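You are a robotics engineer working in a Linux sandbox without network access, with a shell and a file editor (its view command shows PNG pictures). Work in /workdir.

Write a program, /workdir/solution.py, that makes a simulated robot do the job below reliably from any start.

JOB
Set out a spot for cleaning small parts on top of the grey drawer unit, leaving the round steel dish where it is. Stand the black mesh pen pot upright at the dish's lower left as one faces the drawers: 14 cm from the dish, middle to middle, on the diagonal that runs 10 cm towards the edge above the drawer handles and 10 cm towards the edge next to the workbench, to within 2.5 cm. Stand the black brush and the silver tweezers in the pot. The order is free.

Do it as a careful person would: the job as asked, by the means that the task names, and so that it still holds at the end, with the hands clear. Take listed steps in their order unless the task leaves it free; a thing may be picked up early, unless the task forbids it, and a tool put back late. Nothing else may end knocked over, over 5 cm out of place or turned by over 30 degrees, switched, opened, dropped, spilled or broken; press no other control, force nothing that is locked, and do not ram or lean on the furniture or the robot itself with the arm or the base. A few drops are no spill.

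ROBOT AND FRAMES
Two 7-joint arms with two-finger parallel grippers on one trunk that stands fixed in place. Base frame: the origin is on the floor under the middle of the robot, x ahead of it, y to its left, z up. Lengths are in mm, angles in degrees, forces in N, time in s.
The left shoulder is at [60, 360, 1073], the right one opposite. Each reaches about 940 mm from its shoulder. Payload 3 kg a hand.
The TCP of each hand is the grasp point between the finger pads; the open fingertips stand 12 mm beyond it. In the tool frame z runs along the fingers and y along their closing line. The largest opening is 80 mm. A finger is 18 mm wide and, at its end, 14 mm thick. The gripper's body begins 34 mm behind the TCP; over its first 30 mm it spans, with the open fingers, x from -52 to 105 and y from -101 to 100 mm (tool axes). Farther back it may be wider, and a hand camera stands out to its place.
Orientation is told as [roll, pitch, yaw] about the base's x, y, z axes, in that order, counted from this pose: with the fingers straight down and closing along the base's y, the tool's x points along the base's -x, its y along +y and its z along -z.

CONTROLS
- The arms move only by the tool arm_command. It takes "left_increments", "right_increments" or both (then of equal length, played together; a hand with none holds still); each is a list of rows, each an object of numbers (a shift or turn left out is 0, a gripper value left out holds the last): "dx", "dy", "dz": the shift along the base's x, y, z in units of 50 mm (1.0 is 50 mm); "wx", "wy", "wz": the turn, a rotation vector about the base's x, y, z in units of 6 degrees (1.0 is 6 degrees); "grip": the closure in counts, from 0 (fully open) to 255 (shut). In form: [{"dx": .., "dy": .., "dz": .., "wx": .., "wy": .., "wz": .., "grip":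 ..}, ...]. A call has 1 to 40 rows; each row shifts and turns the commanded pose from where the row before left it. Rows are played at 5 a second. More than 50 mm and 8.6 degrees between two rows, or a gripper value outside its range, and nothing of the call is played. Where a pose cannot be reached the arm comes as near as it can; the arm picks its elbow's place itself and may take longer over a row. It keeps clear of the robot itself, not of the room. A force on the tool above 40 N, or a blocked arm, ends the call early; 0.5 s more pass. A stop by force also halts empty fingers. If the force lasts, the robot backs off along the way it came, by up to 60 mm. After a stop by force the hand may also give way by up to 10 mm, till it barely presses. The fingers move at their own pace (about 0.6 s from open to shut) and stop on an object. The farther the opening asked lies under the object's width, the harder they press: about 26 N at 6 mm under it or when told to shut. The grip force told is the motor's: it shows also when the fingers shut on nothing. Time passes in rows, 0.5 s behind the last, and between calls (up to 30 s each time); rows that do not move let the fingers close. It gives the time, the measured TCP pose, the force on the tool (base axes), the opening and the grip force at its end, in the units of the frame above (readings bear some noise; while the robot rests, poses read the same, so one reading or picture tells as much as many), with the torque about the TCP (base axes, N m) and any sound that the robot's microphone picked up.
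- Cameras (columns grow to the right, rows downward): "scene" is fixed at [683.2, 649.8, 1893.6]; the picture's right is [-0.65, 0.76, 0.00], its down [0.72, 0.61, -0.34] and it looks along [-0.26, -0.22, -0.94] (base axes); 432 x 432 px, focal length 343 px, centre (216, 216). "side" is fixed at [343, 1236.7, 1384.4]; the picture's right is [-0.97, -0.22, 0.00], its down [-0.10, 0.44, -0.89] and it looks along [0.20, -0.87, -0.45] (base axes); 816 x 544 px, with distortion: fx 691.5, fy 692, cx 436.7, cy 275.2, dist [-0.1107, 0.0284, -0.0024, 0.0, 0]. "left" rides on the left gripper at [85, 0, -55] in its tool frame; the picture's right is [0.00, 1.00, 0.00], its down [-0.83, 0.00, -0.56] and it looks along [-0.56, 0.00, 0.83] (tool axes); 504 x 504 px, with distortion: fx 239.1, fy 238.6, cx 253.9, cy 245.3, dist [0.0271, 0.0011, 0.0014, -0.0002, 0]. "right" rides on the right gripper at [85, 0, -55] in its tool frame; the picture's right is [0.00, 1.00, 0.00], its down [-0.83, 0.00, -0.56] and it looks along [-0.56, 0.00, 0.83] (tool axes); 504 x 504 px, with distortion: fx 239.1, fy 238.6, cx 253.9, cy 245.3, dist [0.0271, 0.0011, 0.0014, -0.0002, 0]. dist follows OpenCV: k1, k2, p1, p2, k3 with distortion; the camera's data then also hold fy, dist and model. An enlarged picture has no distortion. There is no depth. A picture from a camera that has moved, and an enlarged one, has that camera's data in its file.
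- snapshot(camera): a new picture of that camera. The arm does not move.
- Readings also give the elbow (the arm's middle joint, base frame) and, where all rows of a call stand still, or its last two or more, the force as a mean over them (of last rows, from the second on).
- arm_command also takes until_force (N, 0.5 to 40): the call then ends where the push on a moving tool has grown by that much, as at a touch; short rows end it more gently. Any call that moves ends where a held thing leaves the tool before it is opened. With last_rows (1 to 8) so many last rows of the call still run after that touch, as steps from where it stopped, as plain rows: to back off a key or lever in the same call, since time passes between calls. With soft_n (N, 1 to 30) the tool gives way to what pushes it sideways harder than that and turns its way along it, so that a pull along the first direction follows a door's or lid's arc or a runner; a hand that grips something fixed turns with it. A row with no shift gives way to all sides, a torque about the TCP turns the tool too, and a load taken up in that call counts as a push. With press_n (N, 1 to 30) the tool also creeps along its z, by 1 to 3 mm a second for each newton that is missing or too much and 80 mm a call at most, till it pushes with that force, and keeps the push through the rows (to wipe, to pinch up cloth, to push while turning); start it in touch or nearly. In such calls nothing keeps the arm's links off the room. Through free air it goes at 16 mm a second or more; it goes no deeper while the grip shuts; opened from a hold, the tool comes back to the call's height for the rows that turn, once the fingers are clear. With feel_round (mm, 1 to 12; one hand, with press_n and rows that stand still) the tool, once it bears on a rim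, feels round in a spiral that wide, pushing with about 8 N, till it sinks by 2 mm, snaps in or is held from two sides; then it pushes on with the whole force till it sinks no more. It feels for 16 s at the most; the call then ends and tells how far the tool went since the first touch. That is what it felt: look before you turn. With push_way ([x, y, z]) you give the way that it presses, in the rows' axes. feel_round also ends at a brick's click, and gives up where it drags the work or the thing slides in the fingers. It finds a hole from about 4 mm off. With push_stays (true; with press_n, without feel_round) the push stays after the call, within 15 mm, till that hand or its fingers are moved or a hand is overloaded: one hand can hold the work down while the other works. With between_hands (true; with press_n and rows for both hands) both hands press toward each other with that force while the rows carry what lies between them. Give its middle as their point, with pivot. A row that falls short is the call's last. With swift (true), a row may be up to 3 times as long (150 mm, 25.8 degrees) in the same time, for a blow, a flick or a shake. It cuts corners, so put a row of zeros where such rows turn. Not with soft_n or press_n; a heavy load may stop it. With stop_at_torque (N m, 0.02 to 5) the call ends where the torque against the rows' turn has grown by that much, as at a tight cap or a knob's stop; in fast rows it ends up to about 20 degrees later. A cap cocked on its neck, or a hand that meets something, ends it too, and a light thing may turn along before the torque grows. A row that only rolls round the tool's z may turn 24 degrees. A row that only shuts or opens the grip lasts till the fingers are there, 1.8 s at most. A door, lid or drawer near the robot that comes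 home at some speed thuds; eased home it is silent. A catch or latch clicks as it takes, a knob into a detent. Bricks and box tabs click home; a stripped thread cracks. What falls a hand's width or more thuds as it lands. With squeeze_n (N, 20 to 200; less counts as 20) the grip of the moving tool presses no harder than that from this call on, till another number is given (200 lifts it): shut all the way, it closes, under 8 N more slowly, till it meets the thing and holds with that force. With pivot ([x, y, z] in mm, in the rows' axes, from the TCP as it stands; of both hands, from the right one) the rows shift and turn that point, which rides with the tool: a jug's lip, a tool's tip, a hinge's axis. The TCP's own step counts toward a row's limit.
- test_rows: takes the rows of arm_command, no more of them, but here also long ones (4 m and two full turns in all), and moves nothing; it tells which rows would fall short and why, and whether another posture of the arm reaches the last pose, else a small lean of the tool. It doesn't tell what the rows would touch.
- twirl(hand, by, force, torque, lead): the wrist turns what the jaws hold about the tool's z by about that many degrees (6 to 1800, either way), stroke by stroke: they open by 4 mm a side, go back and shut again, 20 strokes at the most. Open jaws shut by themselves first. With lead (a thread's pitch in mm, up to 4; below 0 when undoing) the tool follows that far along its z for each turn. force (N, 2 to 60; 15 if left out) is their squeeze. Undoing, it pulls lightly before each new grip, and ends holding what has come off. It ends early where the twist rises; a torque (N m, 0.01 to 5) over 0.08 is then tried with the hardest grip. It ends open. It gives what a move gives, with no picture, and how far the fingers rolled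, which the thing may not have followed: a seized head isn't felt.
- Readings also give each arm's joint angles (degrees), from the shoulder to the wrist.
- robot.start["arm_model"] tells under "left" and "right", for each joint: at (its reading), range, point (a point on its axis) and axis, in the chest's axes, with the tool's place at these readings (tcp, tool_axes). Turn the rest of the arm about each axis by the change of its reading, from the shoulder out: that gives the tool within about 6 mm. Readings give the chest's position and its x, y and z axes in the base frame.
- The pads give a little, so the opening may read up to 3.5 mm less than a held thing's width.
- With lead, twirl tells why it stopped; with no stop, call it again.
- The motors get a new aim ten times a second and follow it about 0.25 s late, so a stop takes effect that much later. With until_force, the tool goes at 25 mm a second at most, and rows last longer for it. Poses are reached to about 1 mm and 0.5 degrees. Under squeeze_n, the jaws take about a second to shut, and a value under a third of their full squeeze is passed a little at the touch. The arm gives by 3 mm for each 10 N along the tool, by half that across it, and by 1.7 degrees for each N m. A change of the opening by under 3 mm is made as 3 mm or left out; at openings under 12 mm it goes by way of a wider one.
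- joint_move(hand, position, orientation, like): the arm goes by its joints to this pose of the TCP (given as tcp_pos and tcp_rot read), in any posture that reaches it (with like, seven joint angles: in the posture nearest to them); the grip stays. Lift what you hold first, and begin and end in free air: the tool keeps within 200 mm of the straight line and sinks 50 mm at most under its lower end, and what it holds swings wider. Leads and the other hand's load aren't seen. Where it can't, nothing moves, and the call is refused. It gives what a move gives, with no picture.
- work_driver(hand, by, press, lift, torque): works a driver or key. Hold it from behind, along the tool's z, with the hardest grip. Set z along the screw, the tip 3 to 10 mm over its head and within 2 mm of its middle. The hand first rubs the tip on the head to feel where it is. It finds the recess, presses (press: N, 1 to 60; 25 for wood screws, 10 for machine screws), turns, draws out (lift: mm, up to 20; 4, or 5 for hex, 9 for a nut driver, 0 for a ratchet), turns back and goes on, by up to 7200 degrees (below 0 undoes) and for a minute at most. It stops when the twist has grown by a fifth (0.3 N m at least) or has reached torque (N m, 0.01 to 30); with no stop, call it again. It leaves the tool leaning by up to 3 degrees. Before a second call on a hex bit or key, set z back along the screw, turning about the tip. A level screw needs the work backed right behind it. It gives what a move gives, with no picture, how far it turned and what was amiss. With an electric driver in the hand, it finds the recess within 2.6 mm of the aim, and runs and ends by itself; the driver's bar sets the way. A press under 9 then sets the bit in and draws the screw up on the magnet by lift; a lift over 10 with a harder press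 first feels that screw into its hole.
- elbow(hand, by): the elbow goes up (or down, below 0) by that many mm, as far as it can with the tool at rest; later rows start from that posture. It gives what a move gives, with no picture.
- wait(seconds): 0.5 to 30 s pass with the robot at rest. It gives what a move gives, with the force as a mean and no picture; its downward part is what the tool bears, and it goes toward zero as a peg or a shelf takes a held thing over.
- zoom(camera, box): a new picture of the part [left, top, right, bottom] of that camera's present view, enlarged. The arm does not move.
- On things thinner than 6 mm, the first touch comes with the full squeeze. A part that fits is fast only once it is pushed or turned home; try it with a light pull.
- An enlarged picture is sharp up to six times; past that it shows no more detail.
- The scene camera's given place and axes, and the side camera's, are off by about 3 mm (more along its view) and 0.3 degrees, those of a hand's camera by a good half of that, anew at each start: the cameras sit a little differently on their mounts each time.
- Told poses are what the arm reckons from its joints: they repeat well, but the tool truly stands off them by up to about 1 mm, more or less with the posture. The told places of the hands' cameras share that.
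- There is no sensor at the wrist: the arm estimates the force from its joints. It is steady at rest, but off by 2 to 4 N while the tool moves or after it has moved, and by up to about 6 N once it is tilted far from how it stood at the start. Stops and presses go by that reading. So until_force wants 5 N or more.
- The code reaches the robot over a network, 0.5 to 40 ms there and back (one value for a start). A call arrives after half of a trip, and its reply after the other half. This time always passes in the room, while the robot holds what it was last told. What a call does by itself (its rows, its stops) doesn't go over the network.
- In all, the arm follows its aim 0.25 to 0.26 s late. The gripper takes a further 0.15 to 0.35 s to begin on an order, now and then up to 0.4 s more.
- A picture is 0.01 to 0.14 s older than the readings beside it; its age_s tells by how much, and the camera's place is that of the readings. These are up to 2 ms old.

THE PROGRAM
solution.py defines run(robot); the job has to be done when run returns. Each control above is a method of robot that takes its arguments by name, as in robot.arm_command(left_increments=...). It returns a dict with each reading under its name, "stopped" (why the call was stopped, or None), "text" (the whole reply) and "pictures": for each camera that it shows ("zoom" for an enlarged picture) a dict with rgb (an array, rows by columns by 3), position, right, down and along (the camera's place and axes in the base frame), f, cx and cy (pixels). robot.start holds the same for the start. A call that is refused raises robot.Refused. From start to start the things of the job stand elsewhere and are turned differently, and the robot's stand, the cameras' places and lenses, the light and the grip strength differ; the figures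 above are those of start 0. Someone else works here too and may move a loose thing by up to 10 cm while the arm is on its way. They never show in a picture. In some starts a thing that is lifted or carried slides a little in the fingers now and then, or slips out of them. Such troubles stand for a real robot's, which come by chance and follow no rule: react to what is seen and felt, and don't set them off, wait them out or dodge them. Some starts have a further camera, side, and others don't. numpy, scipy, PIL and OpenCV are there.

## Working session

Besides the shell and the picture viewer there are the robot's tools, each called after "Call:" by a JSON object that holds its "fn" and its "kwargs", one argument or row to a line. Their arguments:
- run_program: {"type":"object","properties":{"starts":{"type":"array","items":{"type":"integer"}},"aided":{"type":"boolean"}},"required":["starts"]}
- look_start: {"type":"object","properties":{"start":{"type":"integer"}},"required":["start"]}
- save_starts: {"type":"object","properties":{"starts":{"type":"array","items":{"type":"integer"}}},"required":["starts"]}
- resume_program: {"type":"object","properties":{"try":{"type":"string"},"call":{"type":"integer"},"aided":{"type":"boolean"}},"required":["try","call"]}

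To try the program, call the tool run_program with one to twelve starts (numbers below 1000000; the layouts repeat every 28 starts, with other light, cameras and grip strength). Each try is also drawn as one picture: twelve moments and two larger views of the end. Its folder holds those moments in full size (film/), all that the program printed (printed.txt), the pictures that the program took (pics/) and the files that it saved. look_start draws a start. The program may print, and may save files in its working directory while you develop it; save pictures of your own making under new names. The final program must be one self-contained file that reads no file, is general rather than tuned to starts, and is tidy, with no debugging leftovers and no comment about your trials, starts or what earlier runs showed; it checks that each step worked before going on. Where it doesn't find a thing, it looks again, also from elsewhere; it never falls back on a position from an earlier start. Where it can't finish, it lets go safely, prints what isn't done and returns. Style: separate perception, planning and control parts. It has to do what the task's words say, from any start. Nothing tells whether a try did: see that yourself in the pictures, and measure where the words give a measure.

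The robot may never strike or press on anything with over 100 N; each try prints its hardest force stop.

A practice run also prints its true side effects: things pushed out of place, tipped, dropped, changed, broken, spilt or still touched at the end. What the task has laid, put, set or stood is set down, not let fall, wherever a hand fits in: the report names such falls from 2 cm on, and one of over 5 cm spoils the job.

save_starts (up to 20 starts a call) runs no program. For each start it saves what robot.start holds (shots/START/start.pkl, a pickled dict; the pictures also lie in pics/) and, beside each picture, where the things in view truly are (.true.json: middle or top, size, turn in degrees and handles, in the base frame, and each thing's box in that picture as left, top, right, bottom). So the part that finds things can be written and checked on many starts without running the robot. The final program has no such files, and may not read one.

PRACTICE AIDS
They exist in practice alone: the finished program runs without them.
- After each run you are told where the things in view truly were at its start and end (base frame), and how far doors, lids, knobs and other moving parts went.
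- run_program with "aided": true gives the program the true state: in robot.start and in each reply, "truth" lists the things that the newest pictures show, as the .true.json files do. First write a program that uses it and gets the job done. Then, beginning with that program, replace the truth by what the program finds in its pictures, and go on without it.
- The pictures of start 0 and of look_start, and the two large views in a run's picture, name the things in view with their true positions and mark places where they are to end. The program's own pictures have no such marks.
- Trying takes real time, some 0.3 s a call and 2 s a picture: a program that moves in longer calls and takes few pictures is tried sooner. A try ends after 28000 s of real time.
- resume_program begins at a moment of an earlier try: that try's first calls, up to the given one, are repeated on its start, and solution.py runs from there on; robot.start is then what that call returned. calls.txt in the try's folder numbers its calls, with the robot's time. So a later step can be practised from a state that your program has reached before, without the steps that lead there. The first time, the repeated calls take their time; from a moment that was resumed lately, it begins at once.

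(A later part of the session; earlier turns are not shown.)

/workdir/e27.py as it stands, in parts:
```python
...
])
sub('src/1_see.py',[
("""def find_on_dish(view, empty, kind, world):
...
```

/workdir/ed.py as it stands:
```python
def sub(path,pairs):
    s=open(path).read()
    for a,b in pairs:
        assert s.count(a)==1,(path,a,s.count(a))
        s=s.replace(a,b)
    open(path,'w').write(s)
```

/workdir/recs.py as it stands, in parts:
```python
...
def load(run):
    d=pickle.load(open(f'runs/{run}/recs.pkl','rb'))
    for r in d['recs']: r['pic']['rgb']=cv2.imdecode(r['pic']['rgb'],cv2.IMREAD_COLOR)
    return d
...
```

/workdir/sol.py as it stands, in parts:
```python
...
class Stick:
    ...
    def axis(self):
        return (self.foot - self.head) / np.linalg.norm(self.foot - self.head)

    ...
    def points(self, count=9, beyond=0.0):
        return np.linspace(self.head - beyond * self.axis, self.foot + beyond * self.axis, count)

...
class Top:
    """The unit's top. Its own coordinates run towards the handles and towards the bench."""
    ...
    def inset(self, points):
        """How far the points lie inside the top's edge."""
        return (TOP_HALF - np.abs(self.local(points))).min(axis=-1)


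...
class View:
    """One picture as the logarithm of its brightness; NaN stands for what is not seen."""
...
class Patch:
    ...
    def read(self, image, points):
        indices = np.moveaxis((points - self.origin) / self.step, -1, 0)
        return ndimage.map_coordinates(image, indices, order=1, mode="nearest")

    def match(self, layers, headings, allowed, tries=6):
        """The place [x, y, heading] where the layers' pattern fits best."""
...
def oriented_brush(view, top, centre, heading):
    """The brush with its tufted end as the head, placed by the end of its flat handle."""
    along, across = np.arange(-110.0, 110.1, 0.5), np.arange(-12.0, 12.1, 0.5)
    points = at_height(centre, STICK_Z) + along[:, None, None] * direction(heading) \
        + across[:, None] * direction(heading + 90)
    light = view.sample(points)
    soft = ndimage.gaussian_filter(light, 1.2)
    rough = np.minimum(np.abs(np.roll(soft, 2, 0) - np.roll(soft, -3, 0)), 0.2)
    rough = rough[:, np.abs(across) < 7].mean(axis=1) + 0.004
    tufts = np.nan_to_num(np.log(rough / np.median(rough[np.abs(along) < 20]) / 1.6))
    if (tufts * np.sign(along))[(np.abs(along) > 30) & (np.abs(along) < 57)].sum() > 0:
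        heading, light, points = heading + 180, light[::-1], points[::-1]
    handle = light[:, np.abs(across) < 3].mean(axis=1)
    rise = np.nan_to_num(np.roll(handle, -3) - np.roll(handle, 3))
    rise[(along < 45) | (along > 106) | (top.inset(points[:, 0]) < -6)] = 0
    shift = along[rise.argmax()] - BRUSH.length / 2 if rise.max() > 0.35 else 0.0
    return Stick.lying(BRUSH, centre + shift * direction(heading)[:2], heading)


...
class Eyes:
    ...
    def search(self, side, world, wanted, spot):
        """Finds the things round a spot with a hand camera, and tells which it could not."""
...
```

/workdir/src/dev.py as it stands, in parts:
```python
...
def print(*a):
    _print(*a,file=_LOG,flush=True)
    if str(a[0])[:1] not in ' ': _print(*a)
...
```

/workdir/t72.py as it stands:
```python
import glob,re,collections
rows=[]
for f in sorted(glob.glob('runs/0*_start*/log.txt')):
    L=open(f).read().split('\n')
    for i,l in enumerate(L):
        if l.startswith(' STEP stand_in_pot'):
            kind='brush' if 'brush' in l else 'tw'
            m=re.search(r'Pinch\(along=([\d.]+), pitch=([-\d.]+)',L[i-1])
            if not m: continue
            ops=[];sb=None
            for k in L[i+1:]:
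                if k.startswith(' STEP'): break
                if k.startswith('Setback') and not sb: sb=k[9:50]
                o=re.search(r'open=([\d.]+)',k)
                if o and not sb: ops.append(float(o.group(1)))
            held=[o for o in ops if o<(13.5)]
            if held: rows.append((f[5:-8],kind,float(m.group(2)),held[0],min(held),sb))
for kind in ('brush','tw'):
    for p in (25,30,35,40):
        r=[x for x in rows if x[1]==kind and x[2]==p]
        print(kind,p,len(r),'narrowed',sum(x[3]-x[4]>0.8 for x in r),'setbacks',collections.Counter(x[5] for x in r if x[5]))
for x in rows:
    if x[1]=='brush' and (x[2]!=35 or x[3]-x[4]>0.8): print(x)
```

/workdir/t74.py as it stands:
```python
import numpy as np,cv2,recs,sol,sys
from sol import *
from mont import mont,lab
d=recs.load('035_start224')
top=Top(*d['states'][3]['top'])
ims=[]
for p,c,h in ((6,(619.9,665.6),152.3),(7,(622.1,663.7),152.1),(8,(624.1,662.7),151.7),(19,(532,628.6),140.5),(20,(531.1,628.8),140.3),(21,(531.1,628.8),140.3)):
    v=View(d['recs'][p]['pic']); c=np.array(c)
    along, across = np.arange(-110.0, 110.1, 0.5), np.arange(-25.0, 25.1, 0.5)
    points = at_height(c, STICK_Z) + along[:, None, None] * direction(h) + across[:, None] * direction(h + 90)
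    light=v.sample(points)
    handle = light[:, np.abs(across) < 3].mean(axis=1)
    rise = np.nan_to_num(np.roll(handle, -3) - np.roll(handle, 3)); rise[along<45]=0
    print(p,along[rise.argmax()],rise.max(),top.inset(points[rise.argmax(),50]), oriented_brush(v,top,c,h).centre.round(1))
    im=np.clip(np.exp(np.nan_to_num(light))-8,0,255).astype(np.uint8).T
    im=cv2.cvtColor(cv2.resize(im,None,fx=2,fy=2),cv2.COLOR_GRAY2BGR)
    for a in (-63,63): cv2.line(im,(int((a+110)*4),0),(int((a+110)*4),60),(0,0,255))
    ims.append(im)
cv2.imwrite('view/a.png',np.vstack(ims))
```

View /workdir/view/a.png

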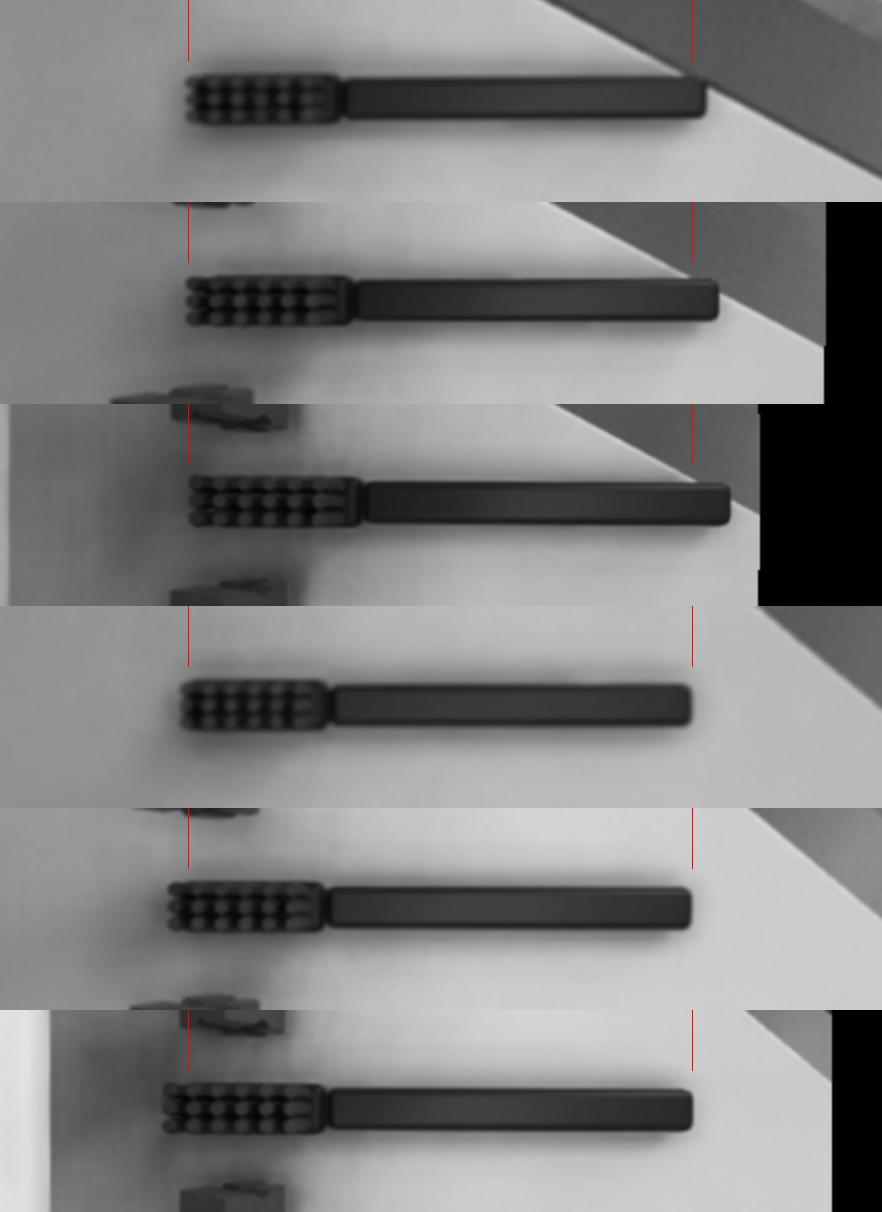

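```bash
cd /workdir && python - <<'E'
from ed import sub
sub('src/1_see.py',[("(top.inset(points[:, 0]) < -6)] = 0","(top.inset(points.mean(axis=1)) < -6)] = 0")])
E
cp sol.py old/sol_prev.py; ./build.sh dev; python t74.py; cat > t75.py <<'E'
# old against new end finding on every recorded hand-camera find of the brush
import glob,re,sys,numpy as np,recs,importlib.util
import sol
sp=importlib.util.spec_from_file_location('prev','old/sol_prev.py'); prev=importlib.util.module_from_spec(sp); sys.modules['prev']=prev; sp.loader.exec_module(prev)
from multiprocessing import Pool
def one(f):
    run=f.split('/')[1]
    try: d=recs.load(run)
    except Exception: return []
    if not d.get('states'): return []
    L=open(f).read().split('\n'); out=[]; top=d['states'][-1]['top']
    for a,b in zip(L,L[1:]):
        m=re.match(r'\s+pic#(\d+) (left|right|scene zoom)$',a); n=re.search(r'brush near .* r30: c=\[([-\d.]+), ([-\d.]+)\] h=([-\d.]+) s=([\d.]+)',b)
        if m and n and float(n.group(4))>0.6:
            pic=d['recs'][int(m.group(1))]['pic']; c=np.array([float(n.group(1)),float(n.group(2))]); h=float(n.group(3))
            x=sol.oriented_brush(sol.View(pic),sol.Top(*top),c,h); y=prev.oriented_brush(prev.View(pic),prev.Top(*top),c,h)
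            out.append((run,m.group(1),m.group(2),round(float((x.centre-y.centre)@x.axis[:2]),1)))
    return out
with Pool(8) as p: R=sum(p.map(one,sorted(glob.glob('runs/0[1-3]*_start*/log.txt'))),[])
print(len(R)); print([r for r in R if abs(r[3])>0.6])
E
python t75.py
```

```text
6 67.0 1.2985506 1.254539814371526 [616.4 667.5]
7 70.0 1.3524494 1.5438609510108563 [615.9 667. ]
8 73.0 1.2577126 0.6904979594938823 [615.3 667.4]
19 63.0 1.2805421 29.324015073579204 [532.  628.6]
20 63.0 1.3723936 28.9545506238872 [531.1 628.8]
21 63.5 1.44419 28.63515667839735 [530.7 629.1]
1066
[('023_start28', '55', 'left', 1.0), ('023_start28', '56', 'left', 1.0), ('023_start28', '57', 'left', 2.0), ('029_start112', '12', 'scene zoom', 1.5), ('029_start112', '50', 'left', 1.5), ('029_start140', '12', 'scene zoom', 2.0), ('029_start140', '17', 'scene zoom', 5.5), ('029_start140', '25', 'scene zoom', 7.5), ('029_start140', '32', 'scene zoom', 7.5), ('029_start140', '39', 'scene zoom', 7.5), ('029_start140', '47', 'scene zoom', 7.5), ('029_start140', '55', 'scene zoom', 7.5), ('029_start168', '59', 'left', 2.0), ('030_start140', '12', 'scene zoom', 1.5), ('030_start140', '17', 'scene zoom', 5.5), ('030_start140', '25', 'scene zoom', 7.0), ('030_start140', '32', 'scene zoom', 7.0), ('030_start140', '40', 'scene zoom', 7.0), ('030_start168', '51', 'left', 1.5), ('030_start224', '19', 'scene zoom', 1.0), ('030_start224', '52', 'left', 3.0), ('030_start224', '53', 'left', 7.0), ('030_start224', '54', 'left', 1.5), ('032_start224', '18', 'scene zoom', 1.0), ('032_start224', '52', 'left', 3.0), ('032_start224', '53', 'left', 7.0), ('032_start224', '54', 'left', 1.5), ('034_start224', '53', 'left', 1.5), ('034_start224', '54', 'left', 1.5), ('035_start224', '6', 'left', 4.0), ('035_start224',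 '7', 'left', 7.0), ('035_start224', '8', 'left', 10.0), ('035_start224', '13', 'scene zoom', 2.0)]
```

Call:
{"fn": "run_program", "kwargs": {
  "starts": [224,140,252,280,125,126,127,128]
}}

```text
start 224: the program ran to its end; ended at 170 s after 145 calls; force stops 0; side effects: none; picture: runs/036_start224/film.png
truly, at the start (base frame, mm): pen pot middle [346.0, 257.0, 849.0], turned 73.0 degrees; top of the drawer unit top [540.0, 440.0, 800.0], turned 180.0 degrees; antistatic brush middle [625.0, 664.0, 809.0], turned -28.0 degrees; tweezers middle [375.0, 520.0, 803.0], turned 117.0 degrees; steel parts dish middle [525.0, 277.0, 815.0], turned 180.0 degrees; top drawer middle [475.0, 440.0, 693.0], slid to 0.0 (shut 0.0, open 475.0)
truly, at the end (base frame, mm): pen pot middle [425.0, 376.0, 849.0], turned 78.0 degrees; top of the drawer unit top [540.0, 440.0, 800.0], turned 180.0 degrees; antistatic brush middle [439.0, 371.0, 864.0], turned -118.0 degrees; tweezers middle [421.0, 366.0, 858.0], turned 78.0 degrees
truly, parts that move: top drawer slides from 0 (shut) to 475 (open) mm: 0 at the start, 0 to 0 on the way, 0 at the end; second drawer slides from 0 (shut) to 475 (open) mm: 0 at the start, 0 to 0 on the way, 0 at the end; third drawer slides from 0 (shut) to 475 (open) mm: 0 at the start, 0 to 0 on the way, 0 at the end
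Setback: the place of the tweezers has changed

start 140: the program ran to its end; ended at 166 s after 131 calls; force stops 0; side effects: none; picture: runs/036_start140/film.png
truly, at the start (base frame, mm): pen pot middle [346.0, 257.0, 849.0], turned 73.0 degrees; top of the drawer unit top [540.0, 440.0, 800.0], turned -180.0 degrees; antistatic brush middle [624.0, 664.0, 809.0], turned -28.0 degrees; tweezers middle [375.0, 521.0, 803.0], turned 117.0 degrees; steel parts dish middle [525.0, 277.0, 815.0], turned 180.0 degrees; top drawer middle [475.0, 440.0, 693.0], slid to 0.0 (shut 0.0, open 475.0)
truly, at the end (base frame, mm): pen pot middle [428.0, 374.0, 849.0], turned 76.0 degrees; top of the drawer unit top [540.0, 440.0, 800.0], turned -180.0 degrees; antistatic brush middle [430.0, 387.0, 863.0], turned 173.0 degrees; tweezers middle [424.0, 372.0, 855.0], turned 89.0 degrees
truly, parts that move: top drawer slides from 0 (shut) to 475 (open) mm: 0 at the start, 0 to 0 on the way, 0 at the end; second drawer slides from 0 (shut) to 475 (open) mm: 0 at the start, 0 to 0 on the way, 0 at the end; third drawer slides from 0 (shut) to 475 (open) mm: 0 at the start, 0 to 0 on the way, 0 at the end

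start 252: the program ran to its end; ended at 156 s after 131 calls; force stops 0; side effects: none; picture: runs/036_start252/film.png
truly, at the start (base frame, mm): pen pot middle [346.0, 257.0, 849.0], turned 73.0 degrees; top of the drawer unit top [540.0, 440.0, 800.0], turned 180.0 degrees; antistatic brush middle [625.0, 664.0, 809.0], turned -28.0 degrees; tweezers middle [375.0, 520.0, 803.0], turned 117.0 degrees; steel parts dish middle [525.0, 277.0, 815.0], turned 180.0 degrees
truly, at the end (base frame, mm): pen pot middle [427.0, 370.0, 849.0], turned 81.0 degrees; top of the drawer unit top [540.0, 440.0, 800.0], turned 180.0 degrees; antistatic brush middle [419.0, 370.0, 863.0], turned -88.0 degrees; tweezers middle [429.0, 369.0, 855.0], turned 89.0 degrees
truly, parts that move: top drawer slides from 0 (shut) to 475 (open) mm: 0 at the start, 0 to 0 on the way, 0 at the end; second drawer slides from 0 (shut) to 475 (open) mm: 0 at the start, 0 to 0 on the way, 0 at the end; third drawer slides from 0 (shut) to 475 (open) mm: 0 at the start, 0 to 0 on the way, 0 at the end

start 280: the program ran to its end; ended at 153 s after 131 calls; force stops 0; side effects: none; picture: runs/036_start280/film.png
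truly, at the start (base frame, mm): pen pot middle [346.0, 257.0, 849.0], turned 73.0 degrees; top of the drawer unit top [540.0, 440.0, 800.0], turned -180.0 degrees; antistatic brush middle [624.0, 664.0, 809.0], turned -28.0 degrees; tweezers middle [375.0, 521.0, 803.0], turned 117.0 degrees
truly, at the end (base frame, mm): pen pot middle [423.0, 376.0, 849.0], turned 81.0 degrees; top of the drawer unit top [540.0, 440.0, 800.0], turned -180.0 degrees; antistatic brush middle [415.0, 375.0, 863.0], turned -86.0 degrees; tweezers middle [424.0, 364.0, 859.0], turned 91.0 degrees
truly, parts that move: top drawer slides from 0 (shut) to 475 (open) mm: 0 at the start, 0 to 0 on the way, 0 at the end; second drawer slides from 0 (shut) to 475 (open) mm: 0 at the start, 0 to 0 on the way, 0 at the end; third drawer slides from 0 (shut) to 475 (open) mm: 0 at the start, 0 to 0 on the way, 0 at the end; extractor fan turns from 0 (shut) to 360 (open) degrees: -0 at the start, -0 to -0 on the way, -0 at the end

start 125: the program ran to its end; ended at 153 s after 127 calls; force stops 0; side effects: none; picture: runs/036_start125/film.png
truly, at the start (base frame, mm): pen pot middle [466.0, -36.0, 849.0], turned 139.0 degrees; top of the drawer unit top [658.0, -106.0, 800.0], turned 135.0 degrees; antistatic brush middle [700.0, 169.0, 809.0], turned 129.0 degrees; tweezers middle [478.0, 110.0, 803.0], turned 66.0 degrees; extractor fan middle [759.0, 372.0, 896.0], turned to -0.0 degrees (shut 0.0, open 360.0); extractor key middle [693.0, 356.0, 828.0], slid to -0.0 (shut 0.0, open 2.0); alcohol pad tin middle [576.0, 506.0, 809.0], turned -135.0 degrees; fume extractor middle [757.0, 375.0, 890.0], turned -135.0 degrees; sponge middle [495.0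, 566.0, 816.0]; steel parts dish middle [725.0, -104.0, 815.0], turned 135.0 degrees
truly, at the end (base frame, mm): pen pot middle [729.0, 36.0, 849.0], turned 173.0 degrees; top of the drawer unit top [658.0, -106.0, 800.0], turned 135.0 degrees; antistatic brush middle [720.0, 39.0, 863.0], turned 72.0 degrees; tweezers middle [728.0, 34.0, 855.0], turned 78.0 degrees
truly, parts that move: extractor fan turns from 0 (shut) to 360 (open) degrees: -0 at the start, -0 to -0 on the way, -0 at the end; extractor key slides from 0 (shut) to 2 (open) mm: -0 at the start, -0 to -0 on the way, -0 at the end; top drawer slides from 0 (shut) to 475 (open) mm: 0 at the start, 0 to 0 on the way, 0 at the end; second drawer slides from 0 (shut) to 475 (open) mm: 0 at the start, 0 to 0 on the way, 0 at the end; temperature dial turns from 0 (shut) to 250 (open) degrees: 0 at the start, 0 to 0 on the way, 0 at the end; third drawer slides from 0 (shut) to 475 (open) mm: 0 at the start, 0 to 0 on the way, 0 at the end

start 126: the program ran to its end; ended at 174 s after 142 calls; force stops 0; side effects: none; picture: runs/036_start126/film.png
truly, at the start (base frame, mm): pen pot middle [466.0, -200.0, 849.0], turned -56.0 degrees; top of the drawer unit top [693.0, -141.0, 800.0], turned 135.0 degrees; antistatic brush middle [821.0, -121.0, 809.0], turned 145.0 degrees; tweezers middle [467.0, -50.0, 803.0], turned 59.0 degrees; steel parts dish middle [703.0, -274.0, 815.0], turned 135.0 degrees; extractor fan middle [795.0, 337.0, 896.0], turned to -0.0 degrees (shut 0.0, open 360.0); extractor key middle [728.0, 321.0, 828.0], slid to -0.0 (shut 0.0, open 2.0); fume extractor middle [792.0, 339.0, 890.0], turned -135.0 degrees
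truly, at the end (base frame, mm): pen pot middle [703.0, -133.0, 849.0], turned -53.0 degrees; top of the drawer unit top [693.0, -141.0, 800.0], turned 135.0 degrees; antistatic brush middle [693.0, -135.0, 863.0], turned 109.0 degrees; tweezers middle [708.0, -136.0, 856.0], turned 159.0 degrees
truly, parts that move: extractor fan turns from 0 (shut) to 360 (open) degrees: -0 at the start, -0 to -0 on the way, -0 at the end; extractor key slides from 0 (shut) to 2 (open) mm: -0 at the start, -0 to -0 on the way, -0 at the end; top drawer slides from 0 (shut) to 475 (open) mm: 0 at the start, 0 to 0 on the way, 0 at the end; second drawer slides from 0 (shut) to 475 (open) mm: 0 at the start, 0 to 0 on the way, 0 at the end; third drawer slides from 0 (shut) to 475 (open) mm: 0 at the start, 0 to 0 on the way, 0 at the end
Setback: the place of the tweezers has changed

start 127: the program ran to its end; ended at 181 s after 140 calls; force stops 0; side effects: none; picture: runs/036_start127/film.png
truly, at the start (base frame, mm): pen pot middle [477.0, -156.0, 849.0], turned 117.0 degrees; top of the drawer unit top [658.0, -106.0, 800.0], turned 135.0 degrees; antistatic brush middle [771.0, 92.0, 809.0], turned 115.0 degrees; tweezers middle [435.0, 63.0, 803.0], turned -5.0 degrees; extractor fan middle [759.0, 372.0, 896.0], turned to -0.0 degrees (shut 0.0, open 360.0); fume extractor middle [757.0, 375.0, 890.0], turned -135.0 degrees; extractor key middle [693.0, 356.0, 828.0], slid to -0.0 (shut 0.0, open 2.0); steel parts dish middle [677.0, -94.0, 815.0], turned 135.0 degrees; alcohol pad tin middle [576.0, 506.0, 809.0], turned -135.0 degrees
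truly, at the end (base frame, mm): pen pot middle [680.0, 45.0, 849.0], turned 121.0 degrees; top of the drawer unit top [658.0, -106.0, 800.0], turned 135.0 degrees; antistatic brush middle [672.0, 40.0, 863.0], turned 115.0 degrees; tweezers middle [674.0, 56.0, 859.0], turned -63.0 degrees
truly, parts that move: extractor fan turns from 0 (shut) to 360 (open) degrees: -0 at the start, -0 to -0 on the way, -0 at the end; extractor key slides from 0 (shut) to 2 (open) mm: -0 at the start, -0 to -0 on the way, -0 at the end; top drawer slides from 0 (shut) to 475 (open) mm: 0 at the start, 0 to 0 on the way, 0 at the end; second drawer slides from 0 (shut) to 475 (open) mm: 0 at the start, 0 to 0 on the way, 0 at the end
Setback: the place of the brush has changed

start 128: the program ran to its end; ended at 185 s after 149 calls; force stops 0; side effects: none; picture: runs/036_start128/film.png
truly, at the start (base frame, mm): pen pot middle [394.0, -42.0, 849.0], turned -65.0 degrees; top of the drawer unit top [622.0, -141.0, 800.0], turned 135.0 degrees; antistatic brush middle [771.0, -192.0, 809.0], turned -23.0 degrees; tweezers middle [329.0, -147.0, 803.0], turned -48.0 degrees; steel parts dish middle [637.0, -262.0, 815.0], turned 135.0 degrees
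truly, at the end (base frame, mm): pen pot middle [643.0, -126.0, 849.0], turned -66.0 degrees; top of the drawer unit top [622.0, -141.0, 800.0], turned 135.0 degrees; antistatic brush middle [648.0, -129.0, 862.0], turned -131.0 degrees; tweezers middle [637.0, -113.0, 859.0], turned -62.0 degrees; sponge middle [460.0, 530.0, 816.0]; alcohol pad tin middle [541.0, 470.0, 809.0], turned -135.0 degrees
truly, parts that move: top drawer slides from 0 (shut) to 475 (open) mm: 0 at the start, 0 to 0 on the way, 0 at the end; second drawer slides from 0 (shut) to 475 (open) mm: 0 at the start, 0 to 0 on the way, 0 at the end; third drawer slides from 0 (shut) to 475 (open) mm: 0 at the start, 0 to 0 on the way, 0 at the end; extractor key slides from 0 (shut) to 2 (open) mm: -0 at the start, -0 to -0 on the way, -0 at the end; extractor fan turns from 0 (shut) to 360 (open) degrees: -0 at the start, -0 to -0 on the way, -0 at the end
Setback: the right hand did not arrive (stopped in row 3 (right hand): the held thing left the tool; the commanded pose is now the measured one)
Setback: the right hand did not arrive (stopped in row 38 (right hand): the held thing left the tool; the commanded pose is now the measured one)
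```

```bash
cd /workdir && for r in runs/036_*; do echo $r $(grep edges $r/log.txt | tr -d '\n'); done; python t72.py | grep 036_; ./build.sh final; awk 'length>100{print FNR": "length}' solution.py; python -m pyflakes solution.py 2>&1 | head; grep -n -i "trial\|start [0-9]\|debug\|TODO\|truth\|open(" solution.py; wc -l solution.py; sed -n 298,308p src/2_plan.py
```

```text
runs/036_start125 edges 0.171 edges 1.017
runs/036_start126 edges 0.172 edges 1.155
runs/036_start127 edges 0.242 edges 1.432
runs/036_start128 edges 0.331 edges 1.085
runs/036_start140 edges 0.374 edges 0.927
runs/036_start224 edges 0.089 edges 0.975
runs/036_start252 edges 0.147 edges 1.0
runs/036_start280 edges 0.34 edges 1.121
('036_start140', 'brush', 25.0, 12.0, 11.7, None)
('036_start224', 'brush', 25.0, 11.8, 11.8, None)
('036_start252', 'brush', 25.0, 12.2, 12.2, None)
('036_start280', 'brush', 25.0, 11.5, 11.5, None)
python3.13: No module named pyflakes
1859 solution.py
            for side in sides:
                which, routes = self.routes(side, works[chosen, 0], len(load) > 0)
                which = chosen[which]
                tails = works[which].copy()
                tails[..., 3] += routes[:, -1:, 3] - tails[:, :1, 3]
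                paths = subdivide(np.concatenate([routes, tails], axis=1), 70, 18)
                total, joints = self.arm_cost(side, paths, ignore)
                total += costs[which]
                for i in np.argsort(total)[:24 + 12 * len(load)]:
                    if total[i] < limit:
                        cost = total[i] + self.route_cost(routes[i], opening, load, ignore)
```

Call:
{"fn": "run_program", "kwargs": {
  "starts": [20,21,22,23,24,25,26,27,129,130,131,141]
}}

```text
start 20: the program ran to its end; ended at 210 s after 168 calls; force stops 0; side effects: none; picture: runs/037_start20/film.png
truly, at the start (base frame, mm): pen pot middle [327.0, -115.0, 849.0], turned -180.0 degrees; top of the drawer unit top [622.0, -141.0, 800.0], turned 135.0 degrees; antistatic brush middle [854.0, -249.0, 809.0], turned 4.0 degrees; tweezers middle [412.0, -14.0, 803.0], turned 32.0 degrees; extractor fan middle [724.0, 337.0, 896.0], turned to -0.0 degrees (shut 0.0, open 360.0); fume extractor middle [721.0, 339.0, 890.0], turned -135.0 degrees; extractor key middle [658.0, 321.0, 828.0], slid to -0.0 (shut 0.0, open 2.0); steel parts dish middle [596.0, -159.0, 815.0], turned 135.0 degrees
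truly, at the end (base frame, mm): pen pot middle [598.0, -21.0, 849.0], turned -175.0 degrees; top of the drawer unit top [622.0, -141.0, 800.0], turned 135.0 degrees; antistatic brush middle [603.0, -14.0, 863.0], turned -34.0 degrees; tweezers middle [595.0, -30.0, 858.0], turned 73.0 degrees; alcohol pad tin middle [541.0, 470.0, 809.0], turned -135.0 degrees
truly, parts that move: extractor fan turns from 0 (shut) to 360 (open) degrees: -0 at the start, -0 to -0 on the way, -0 at the end; extractor key slides from 0 (shut) to 2 (open) mm: -0 at the start, -0 to -0 on the way, -0 at the end; top drawer slides from 0 (shut) to 475 (open) mm: 0 at the start, 0 to 0 on the way, 0 at the end; second drawer slides from 0 (shut) to 475 (open) mm: 0 at the start, 0 to 0 on the way, 0 at the end; third drawer slides from 0 (shut) to 475 (open) mm: 0 at the start, 0 to 0 on the way, 0 at the end
Setback: the left hand did not arrive (stopped in row 10 (left hand): the held thing left the tool; the commanded pose is now the measured one)
Setback: the right hand did not arrive (stopped in row 11 (right hand): the held thing left the tool; the commanded pose is now the measured one)

start 21: the program ran to its end; ended at 268 s after 203 calls; force stops 0; side effects: none; picture: runs/037_start21/film.png
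truly, at the start (base frame, mm): pen pot middle [375.0, -136.0, 849.0], turned 24.0 degrees; top of the drawer unit top [658.0, -106.0, 800.0], turned 135.0 degrees; antistatic brush middle [811.0, 35.0, 809.0], turned -50.0 degrees; tweezers middle [479.0, -188.0, 803.0], turned -128.0 degrees; extractor fan middle [759.0, 372.0, 896.0], turned to -0.0 degrees (shut 0.0, open 360.0); fume extractor middle [757.0, 375.0, 890.0], turned -135.0 degrees
truly, at the end (base frame, mm): pen pot middle [616.0, -44.0, 849.0], turned 21.0 degrees; top of the drawer unit top [658.0, -106.0, 800.0], turned 135.0 degrees; antistatic brush middle [626.0, -35.0, 864.0], turned 146.0 degrees; tweezers middle [609.0, -37.0, 858.0], turned -60.0 degrees; sponge middle [495.0, 566.0, 816.0]
truly, parts that move: extractor fan turns from 0 (shut) to 360 (open) degrees: -0 at the start, -0 to -0 on the way, -0 at the end; top drawer slides from 0 (shut) to 475 (open) mm: 0 at the start, 0 to 0 on the way, 0 at the end; second drawer slides from 0 (shut) to 475 (open) mm: 0 at the start, 0 to 0 on the way, 0 at the end; extractor key slides from 0 (shut) to 2 (open) mm: -0 at the start, -0 to -0 on the way, -0 at the end; third drawer slides from 0 (shut) to 475 (open) mm: 0 at the start, 0 to 0 on the way, 0 at the end; temperature dial turns from 0 (shut) to 250 (open) degrees: 0 at the start, 0 to 0 on the way, 0 at the end
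Setback: the place of the brush has changed
Setback: the place of the brush has changed
Setback: the place of the brush has changed
Setback: the left hand did not arrive (stopped in row 12 (left hand): the held thing left the tool; the commanded pose is now the measured one)
Setback: the left hand did not arrive (stopped in row 12 (left hand): the held thing left the tool; the commanded pose is now the measured one)

start 22: the program ran to its end; ended at 178 s after 138 calls; force stops 0; side effects: none; picture: runs/037_start22/film.png
truly, at the start (base frame, mm): pen pot middle [542.0, -40.0, 849.0], turned -61.0 degrees; top of the drawer unit top [658.0, -106.0, 800.0], turned 135.0 degrees; antistatic brush middle [792.0, -263.0, 809.0], turned -117.0 degrees; tweezers middle [432.0, 17.0, 803.0], turned 83.0 degrees; extractor key middle [693.0, 356.0, 828.0], slid to -0.0 (shut 0.0, open 2.0); fume extractor middle [757.0, 375.0, 890.0], turned -135.0 degrees; steel parts dish middle [716.0, -77.0, 815.0], turned 135.0 degrees
truly, at the end (base frame, mm): pen pot middle [721.0, 59.0, 849.0], turned -58.0 degrees; top of the drawer unit top [658.0, -106.0, 800.0], turned 135.0 degrees; antistatic brush middle [733.0, 68.0, 866.0], turned 97.0 degrees; tweezers middle [713.0, 46.0, 860.0], turned 74.0 degrees; sponge middle [495.0, 566.0, 816.0]
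truly, parts that move: extractor key slides from 0 (shut) to 2 (open) mm: -0 at the start, -0 to -0 on the way, -0 at the end; top drawer slides from 0 (shut) to 475 (open) mm: 0 at the start, 0 to 0 on the way, 0 at the end; second drawer slides from 0 (shut) to 475 (open) mm: 0 at the start, 0 to 0 on the way, 0 at the end; third drawer slides from 0 (shut) to 475 (open) mm: 0 at the start, 0 to 0 on the way, 0 at the end; extractor fan turns from 0 (shut) to 360 (open) degrees: -0 at the start, -0 to -0 on the way, -0 at the end; temperature dial turns from 0 (shut) to 250 (open) degrees: 0 at the start, 0 to 0 on the way, 0 at the end

start 23: the program ran to its end; ended at 221 s after 170 calls; force stops 0; side effects: none; picture: runs/037_start23/film.png
truly, at the start (base frame, mm): pen pot middle [380.0, -134.0, 849.0], turned -41.0 degrees; top of the drawer unit top [693.0, -141.0, 800.0], turned 135.0 degrees; antistatic brush middle [873.0, -200.0, 809.0], turned -41.0 degrees; tweezers middle [664.0, 147.0, 803.0], turned 40.0 degrees; extractor fan middle [795.0, 337.0, 896.0], turned to -0.0 degrees (shut 0.0, open 360.0); extractor key middle [728.0, 321.0, 828.0], slid to -0.0 (shut 0.0, open 2.0); fume extractor middle [792.0, 339.0, 890.0], turned -135.0 degrees; steel parts dish middle [623.0, -156.0, 815.0], turned 135.0 degrees
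truly, at the end (base frame, mm): pen pot middle [623.0, -15.0, 849.0], turned -35.0 degrees; top of the drawer unit top [693.0, -141.0, 800.0], turned 135.0 degrees; antistatic brush middle [616.0, -20.0, 863.0], turned 128.0 degrees; tweezers middle [625.0, -12.0, 855.0], turned 176.0 degrees; sponge middle [530.0, 530.0, 816.0]
truly, parts that move: extractor fan turns from 0 (shut) to 360 (open) degrees: -0 at the start, -0 to -0 on the way, -0 at the end; extractor key slides from 0 (shut) to 2 (open) mm: -0 at the start, -0 to -0 on the way, -0 at the end; top drawer slides from 0 (shut) to 475 (open) mm: 0 at the start, 0 to 0 on the way, 0 at the end; second drawer slides from 0 (shut) to 475 (open) mm: 0 at the start, 0 to 0 on the way, 0 at the end; third drawer slides from 0 (shut) to 475 (open) mm: 0 at the start, 0 to 0 on the way, 0 at the end
Setback: the right hand did not arrive (stopped in row 8 (right hand): the held thing left the tool; the commanded pose is now the measured one)

start 24: the program ran to its end; ended at 168 s after 127 calls; force stops 0; side effects: none; picture: runs/037_start24/film.png
truly, at the start (base frame, mm): pen pot middle [348.0, -164.0, 849.0], turned -128.0 degrees; top of the drawer unit top [622.0, -141.0, 800.0], turned 135.0 degrees; antistatic brush middle [702.0, 47.0, 809.0], turned -86.0 degrees; tweezers middle [356.0, -6.0, 803.0], turned -137.0 degrees; extractor fan middle [724.0, 337.0, 896.0], turned to -0.0 degrees (shut 0.0, open 360.0); fume extractor middle [721.0, 339.0, 890.0], turned -135.0 degrees; steel parts dish middle [605.0, -165.0, 815.0], turned 135.0 degrees; extractor key middle [658.0, 321.0, 828.0], slid to -0.0 (shut 0.0, open 2.0); alcohol pad tin middle [541.0,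 470.0, 809.0], turned -135.0 degrees
truly, at the end (base frame, mm): pen pot middle [609.0, -27.0, 849.0], turned -131.0 degrees; top of the drawer unit top [622.0, -141.0, 800.0], turned 135.0 degrees; antistatic brush middle [613.0, -32.0, 863.0], turned -141.0 degrees; tweezers middle [606.0, -26.0, 855.0], turned -75.0 degrees; sponge middle [460.0, 530.0, 816.0]; alcohol pad tin middle [541.0, 470.0, 809.0], turned -135.0 degrees
truly, parts that move: extractor fan turns from 0 (shut) to 360 (open) degrees: -0 at the start, -0 to -0 on the way, -0 at the end; extractor key slides from 0 (shut) to 2 (open) mm: -0 at the start, -0 to -0 on the way, -0 at the end; top drawer slides from 0 (shut) to 475 (open) mm: 0 at the start, 0 to 0 on the way, 0 at the end; second drawer slides from 0 (shut) to 475 (open) mm: 0 at the start, 0 to 0 on the way, 0 at the end; third drawer slides from 0 (shut) to 475 (open) mm: 0 at the start, 0 to 0 on the way, 0 at the end; temperature dial turns from 0 (shut) to 250 (open) degrees: 0 at the start, 0 to 0 on the way, 0 at the end

start 25: the program ran to its end; ended at 168 s after 128 calls; force stops 0; side effects: none; picture: runs/037_start25/film.png
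truly, at the start (base frame, mm): pen pot middle [356.0, -185.0, 849.0], turned 35.0 degrees; top of the drawer unit top [622.0, -141.0, 800.0], turned 135.0 degrees; antistatic brush middle [747.0, -60.0, 809.0], turned -68.0 degrees; tweezers middle [550.0, 141.0, 803.0], turned -130.0 degrees; steel parts dish middle [551.0, -162.0, 815.0], turned 135.0 degrees; fume extractor middle [721.0, 339.0, 890.0], turned -135.0 degrees; extractor key middle [658.0, 321.0, 828.0], slid to -0.0 (shut 0.0, open 2.0)
truly, at the end (base frame, mm): pen pot middle [557.0, -18.0, 849.0], turned 35.0 degrees; top of the drawer unit top [622.0, -141.0, 800.0], turned 135.0 degrees; antistatic brush middle [557.0, -4.0, 864.0], turned -4.0 degrees; tweezers middle [557.0, -20.0, 855.0], turned 63.0 degrees; sponge middle [460.0, 530.0, 816.0]; alcohol pad tin middle [541.0, 470.0, 809.0], turned -135.0 degrees
truly, parts that move: extractor key slides from 0 (shut) to 2 (open) mm: -0 at the start, -0 to -0 on the way, -0 at the end; top drawer slides from 0 (shut) to 475 (open) mm: 0 at the start, 0 to 0 on the way, 0 at the end; second drawer slides from 0 (shut) to 475 (open) mm: 0 at the start, 0 to 0 on the way, 0 at the end; extractor fan turns from 0 (shut) to 360 (open) degrees: -0 at the start, -0 to -0 on the way, -0 at the end; third drawer slides from 0 (shut) to 475 (open) mm: 0 at the start, 0 to 0 on the way, 0 at the end; temperature dial turns from 0 (shut) to 250 (open) degrees: 0 at the start, 0 to 0 on the way, 0 at the end

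start 26: the program ran to its end; ended at 193 s after 152 calls; force stops 0; side effects: none; picture: runs/037_start26/film.png
truly, at the start (base frame, mm): pen pot middle [392.0, -115.0, 849.0], turned -119.0 degrees; top of the drawer unit top [658.0, -106.0, 800.0], turned 135.0 degrees; antistatic brush middle [749.0, -37.0, 809.0], turned -30.0 degrees; tweezers middle [425.0, 29.0, 803.0], turned -127.0 degrees; steel parts dish middle [529.0, -202.0, 815.0], turned 135.0 degrees; extractor fan middle [759.0, 372.0, 896.0], turned to -0.0 degrees (shut 0.0, open 360.0)
truly, at the end (base frame, mm): pen pot middle [527.0, -63.0, 849.0], turned -115.0 degrees; top of the drawer unit top [658.0, -106.0, 800.0], turned 135.0 degrees; antistatic brush middle [542.0, -62.0, 865.0], turned 105.0 degrees; tweezers middle [532.0, -50.0, 859.0], turned -117.0 degrees; sponge middle [495.0, 566.0, 816.0]
truly, parts that move: extractor fan turns from 0 (shut) to 360 (open) degrees: -0 at the start, -0 to -0 on the way, -0 at the end; top drawer slides from 0 (shut) to 475 (open) mm: 0 at the start, 0 to 0 on the way, 0 at the end; second drawer slides from 0 (shut) to 475 (open) mm: 0 at the start, 0 to 0 on the way, 0 at the end; third drawer slides from 0 (shut) to 475 (open) mm: 0 at the start, 0 to 0 on the way, 0 at the end; extractor key slides from 0 (shut) to 2 (open) mm: -0 at the start, -0 to -0 on the way, -0 at the end; temperature dial turns from 0 (shut) to 250 (open) degrees: 0 at the start, 0 to 0 on the way, 0 at the end
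Setback: the place of the brush has changed
Setback: the place of the brush has changed

start 27: the program ran to its end; ended at 186 s after 146 calls; force stops 0; side effects: none; picture: runs/037_start27/film.png
truly, at the start (base frame, mm): pen pot middle [467.0, -74.0, 849.0], turned -128.0 degrees; top of the drawer unit top [622.0, -141.0, 800.0], turned 135.0 degrees; antistatic brush middle [571.0, 142.0, 809.0], turned 74.0 degrees; tweezers middle [320.0, -54.0, 803.0], turned -124.0 degrees; extractor fan middle [724.0, 337.0, 896.0], turned to -0.0 degrees (shut 0.0, open 360.0); extractor key middle [658.0, 321.0, 828.0], slid to -0.0 (shut 0.0, open 2.0); steel parts dish middle [728.0, -148.0, 815.0], turned 135.0 degrees; fume extractor middle [721.0, 339.0, 890.0], turned -135.0 degrees; alcohol pad tin middle [541.0, 470.0, 809.0], turned -135.0 degrees; sponge middle [460.0, 530.0, 816.0]
truly, at the end (base frame, mm): pen pot middle [734.0, -9.0, 849.0], turned -165.0 degrees; top of the drawer unit top [622.0, -141.0, 800.0], turned 135.0 degrees; antistatic brush middle [719.0, -2.0, 866.0], turned 92.0 degrees; tweezers middle [732.0, 3.0, 858.0], turned -74.0 degrees; sponge middle [460.0, 530.0, 816.0]; alcohol pad tin middle [541.0, 470.0, 809.0], turned -135.0 degrees
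truly, parts that move: extractor fan turns from 0 (shut) to 360 (open) degrees: -0 at the start, -0 to -0 on the way, -0 at the end; extractor key slides from 0 (shut) to 2 (open) mm: -0 at the start, -0 to -0 on the way, -0 at the end; top drawer slides from 0 (shut) to 475 (open) mm: 0 at the start, 0 to 0 on the way, 0 at the end; second drawer slides from 0 (shut) to 475 (open) mm: 0 at the start, 0 to 0 on the way, 0 at the end; third drawer slides from 0 (shut) to 475 (open) mm: 0 at the start, 0 to 0 on the way, 0 at the end; temperature dial turns from 0 (shut) to 250 (open) degrees: 0 at the start, 0 to 0 on the way, 0 at the end
Setback: the right hand did not arrive (stopped in row 7 (right hand): the held thing left the tool; the commanded pose is now the measured one)

start 129: the program ran to its end; ended at 162 s after 128 calls; force stops 0; side effects: none; picture: runs/037_start129/film.png
truly, at the start (base frame, mm): pen pot middle [494.0, 99.0, 849.0], turned 36.0 degrees; top of the drawer unit top [693.0, -71.0, 800.0], turned 135.0 degrees; antistatic brush middle [831.0, -181.0, 809.0], turned -153.0 degrees; tweezers middle [529.0, -41.0, 803.0], turned 16.0 degrees; steel parts dish middle [699.0, -80.0, 815.0], turned 135.0 degrees; fume extractor middle [792.0, 410.0, 890.0], turned -135.0 degrees; extractor key middle [728.0, 392.0, 828.0], slid to -0.0 (shut 0.0, open 2.0)
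truly, at the end (base frame, mm): pen pot middle [695.0, 62.0, 849.0], turned 32.0 degrees; top of the drawer unit top [693.0, -71.0, 800.0], turned 135.0 degrees; antistatic brush middle [692.0, 70.0, 863.0], turned 24.0 degrees; tweezers middle [697.0, 60.0, 855.0], turned 71.0 degrees
truly, parts that move: extractor key slides from 0 (shut) to 2 (open) mm: -0 at the start, -0 to -0 on the way, -0 at the end; top drawer slides from 0 (shut) to 475 (open) mm: 0 at the start, 0 to 0 on the way, 0 at the end; extractor fan turns from 0 (shut) to 360 (open) degrees: -0 at the start, -0 to -0 on the way, -0 at the end; second drawer slides from 0 (shut) to 475 (open) mm: 0 at the start, 0 to 0 on the way, 0 at the end; third drawer slides from 0 (shut) to 475 (open) mm: 0 at the start, 0 to 0 on the way, 0 at the end

start 130: the program ran to its end; ended at 131 s after 111 calls; force stops 0; side effects: none; picture: runs/037_start130/film.png
truly, at the start (base frame, mm): pen pot middle [351.0, -175.0, 849.0], turned -171.0 degrees; top of the drawer unit top [622.0, -141.0, 800.0], turned 135.0 degrees; antistatic brush middle [793.0, -100.0, 809.0], turned 100.0 degrees; tweezers middle [518.0, -6.0, 803.0], turned 29.0 degrees; steel parts dish middle [598.0, -269.0, 815.0], turned 135.0 degrees
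truly, at the end (base frame, mm): pen pot middle [600.0, -127.0, 849.0], turned -173.0 degrees; top of the drawer unit top [622.0, -141.0, 800.0], turned 135.0 degrees; antistatic brush middle [596.0, -122.0, 862.0], turned 31.0 degrees; tweezers middle [595.0, -138.0, 858.0], turned 64.0 degrees; sponge middle [460.0, 530.0, 816.0]; alcohol pad tin middle [541.0, 470.0, 809.0], turned -135.0 degrees
truly, parts that move: top drawer slides from 0 (shut) to 475 (open) mm: 0 at the start, 0 to 0 on the way, 0 at the end; second drawer slides from 0 (shut) to 475 (open) mm: 0 at the start, 0 to 0 on the way, 0 at the end; extractor key slides from 0 (shut) to 2 (open) mm: -0 at the start, -0 to -0 on the way, -0 at the end; extractor fan turns from 0 (shut) to 360 (open) degrees: -0 at the start, -0 to -0 on the way, -0 at the end; third drawer slides from 0 (shut) to 475 (open) mm: 0 at the start, 0 to 0 on the way, 0 at the end

start 131: the program ran to its end; ended at 166 s after 132 calls; force stops 0; side effects: none; picture: runs/037_start131/film.png
truly, at the start (base frame, mm): pen pot middle [346.0, -78.0, 849.0], turned -143.0 degrees; top of the drawer unit top [658.0, -106.0, 800.0], turned 135.0 degrees; antistatic brush middle [852.0, -100.0, 809.0], turned -53.0 degrees; tweezers middle [441.0, -33.0, 803.0], turned -28.0 degrees; steel parts dish middle [677.0, -92.0, 815.0], turned 135.0 degrees; extractor fan middle [759.0, 372.0, 896.0], turned to -0.0 degrees (shut 0.0, open 360.0); fume extractor middle [757.0, 375.0, 890.0], turned -135.0 degrees; extractor key middle [693.0, 356.0, 828.0], slid to -0.0 (shut 0.0, open 2.0)
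truly, at the end (base frame, mm): pen pot middle [683.0, 50.0, 849.0], turned -146.0 degrees; top of the drawer unit top [658.0, -106.0, 800.0], turned 135.0 degrees; antistatic brush middle [684.0, 48.0, 863.0], turned 28.0 degrees; tweezers middle [679.0, 59.0, 858.0], turned -50.0 degrees; sponge middle [495.0, 566.0, 816.0]
truly, parts that move: extractor fan turns from 0 (shut) to 360 (open) degrees: -0 at the start, -0 to -0 on the way, -0 at the end; extractor key slides from 0 (shut) to 2 (open) mm: -0 at the start, -0 to -0 on the way, -0 at the end; top drawer slides from 0 (shut) to 475 (open) mm: 0 at the start, 0 to 0 on the way, 0 at the end; second drawer slides from 0 (shut) to 475 (open) mm: 0 at the start, 0 to 0 on the way, 0 at the end; third drawer slides from 0 (shut) to 475 (open) mm: 0 at the start, 0 to 0 on the way, 0 at the end

start 141: the program ran to its end; ended at 173 s after 129 calls; force stops 0; side effects: none; picture: runs/037_start141/film.png
truly, at the start (base frame, mm): pen pot middle [540.0, 28.0, 849.0], turned 24.0 degrees; top of the drawer unit top [728.0, -106.0, 800.0], turned 135.0 degrees; antistatic brush middle [878.0, 19.0, 809.0], turned 154.0 degrees; tweezers middle [501.0, -192.0, 803.0], turned -45.0 degrees; extractor fan middle [830.0, 372.0, 896.0], turned to -0.0 degrees (shut 0.0, open 360.0); extractor key middle [764.0, 356.0, 828.0], slid to -0.0 (shut 0.0, open 2.0); fume extractor middle [827.0, 375.0, 890.0], turned -135.0 degrees; steel parts dish middle [684.0, -86.0, 815.0], turned 135.0 degrees
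truly, at the end (base frame, mm): pen pot middle [686.0, 55.0, 849.0], turned 25.0 degrees; top of the drawer unit top [728.0, -106.0, 800.0], turned 135.0 degrees; antistatic brush middle [675.0, 59.0, 864.0], turned 75.0 degrees; tweezers middle [684.0, 57.0, 855.0], turned -101.0 degrees
truly, parts that move: extractor fan turns from 0 (shut) to 360 (open) degrees: -0 at the start, -0 to -0 on the way, -0 at the end; extractor key slides from 0 (shut) to 2 (open) mm: -0 at the start, -0 to -0 on the way, -0 at the end; top drawer slides from 0 (shut) to 475 (open) mm: 0 at the start, 0 to 0 on the way, 0 at the end; second drawer slides from 0 (shut) to 475 (open) mm: 0 at the start, 0 to 0 on the way, 0 at the end; third drawer slides from 0 (shut) to 475 (open) mm: 0 at the start, 0 to 0 on the way, 0 at the end; temperature dial turns from 0 (shut) to 250 (open) degrees: 0 at the start, 0 to 0 on the way, 0 at the end
```

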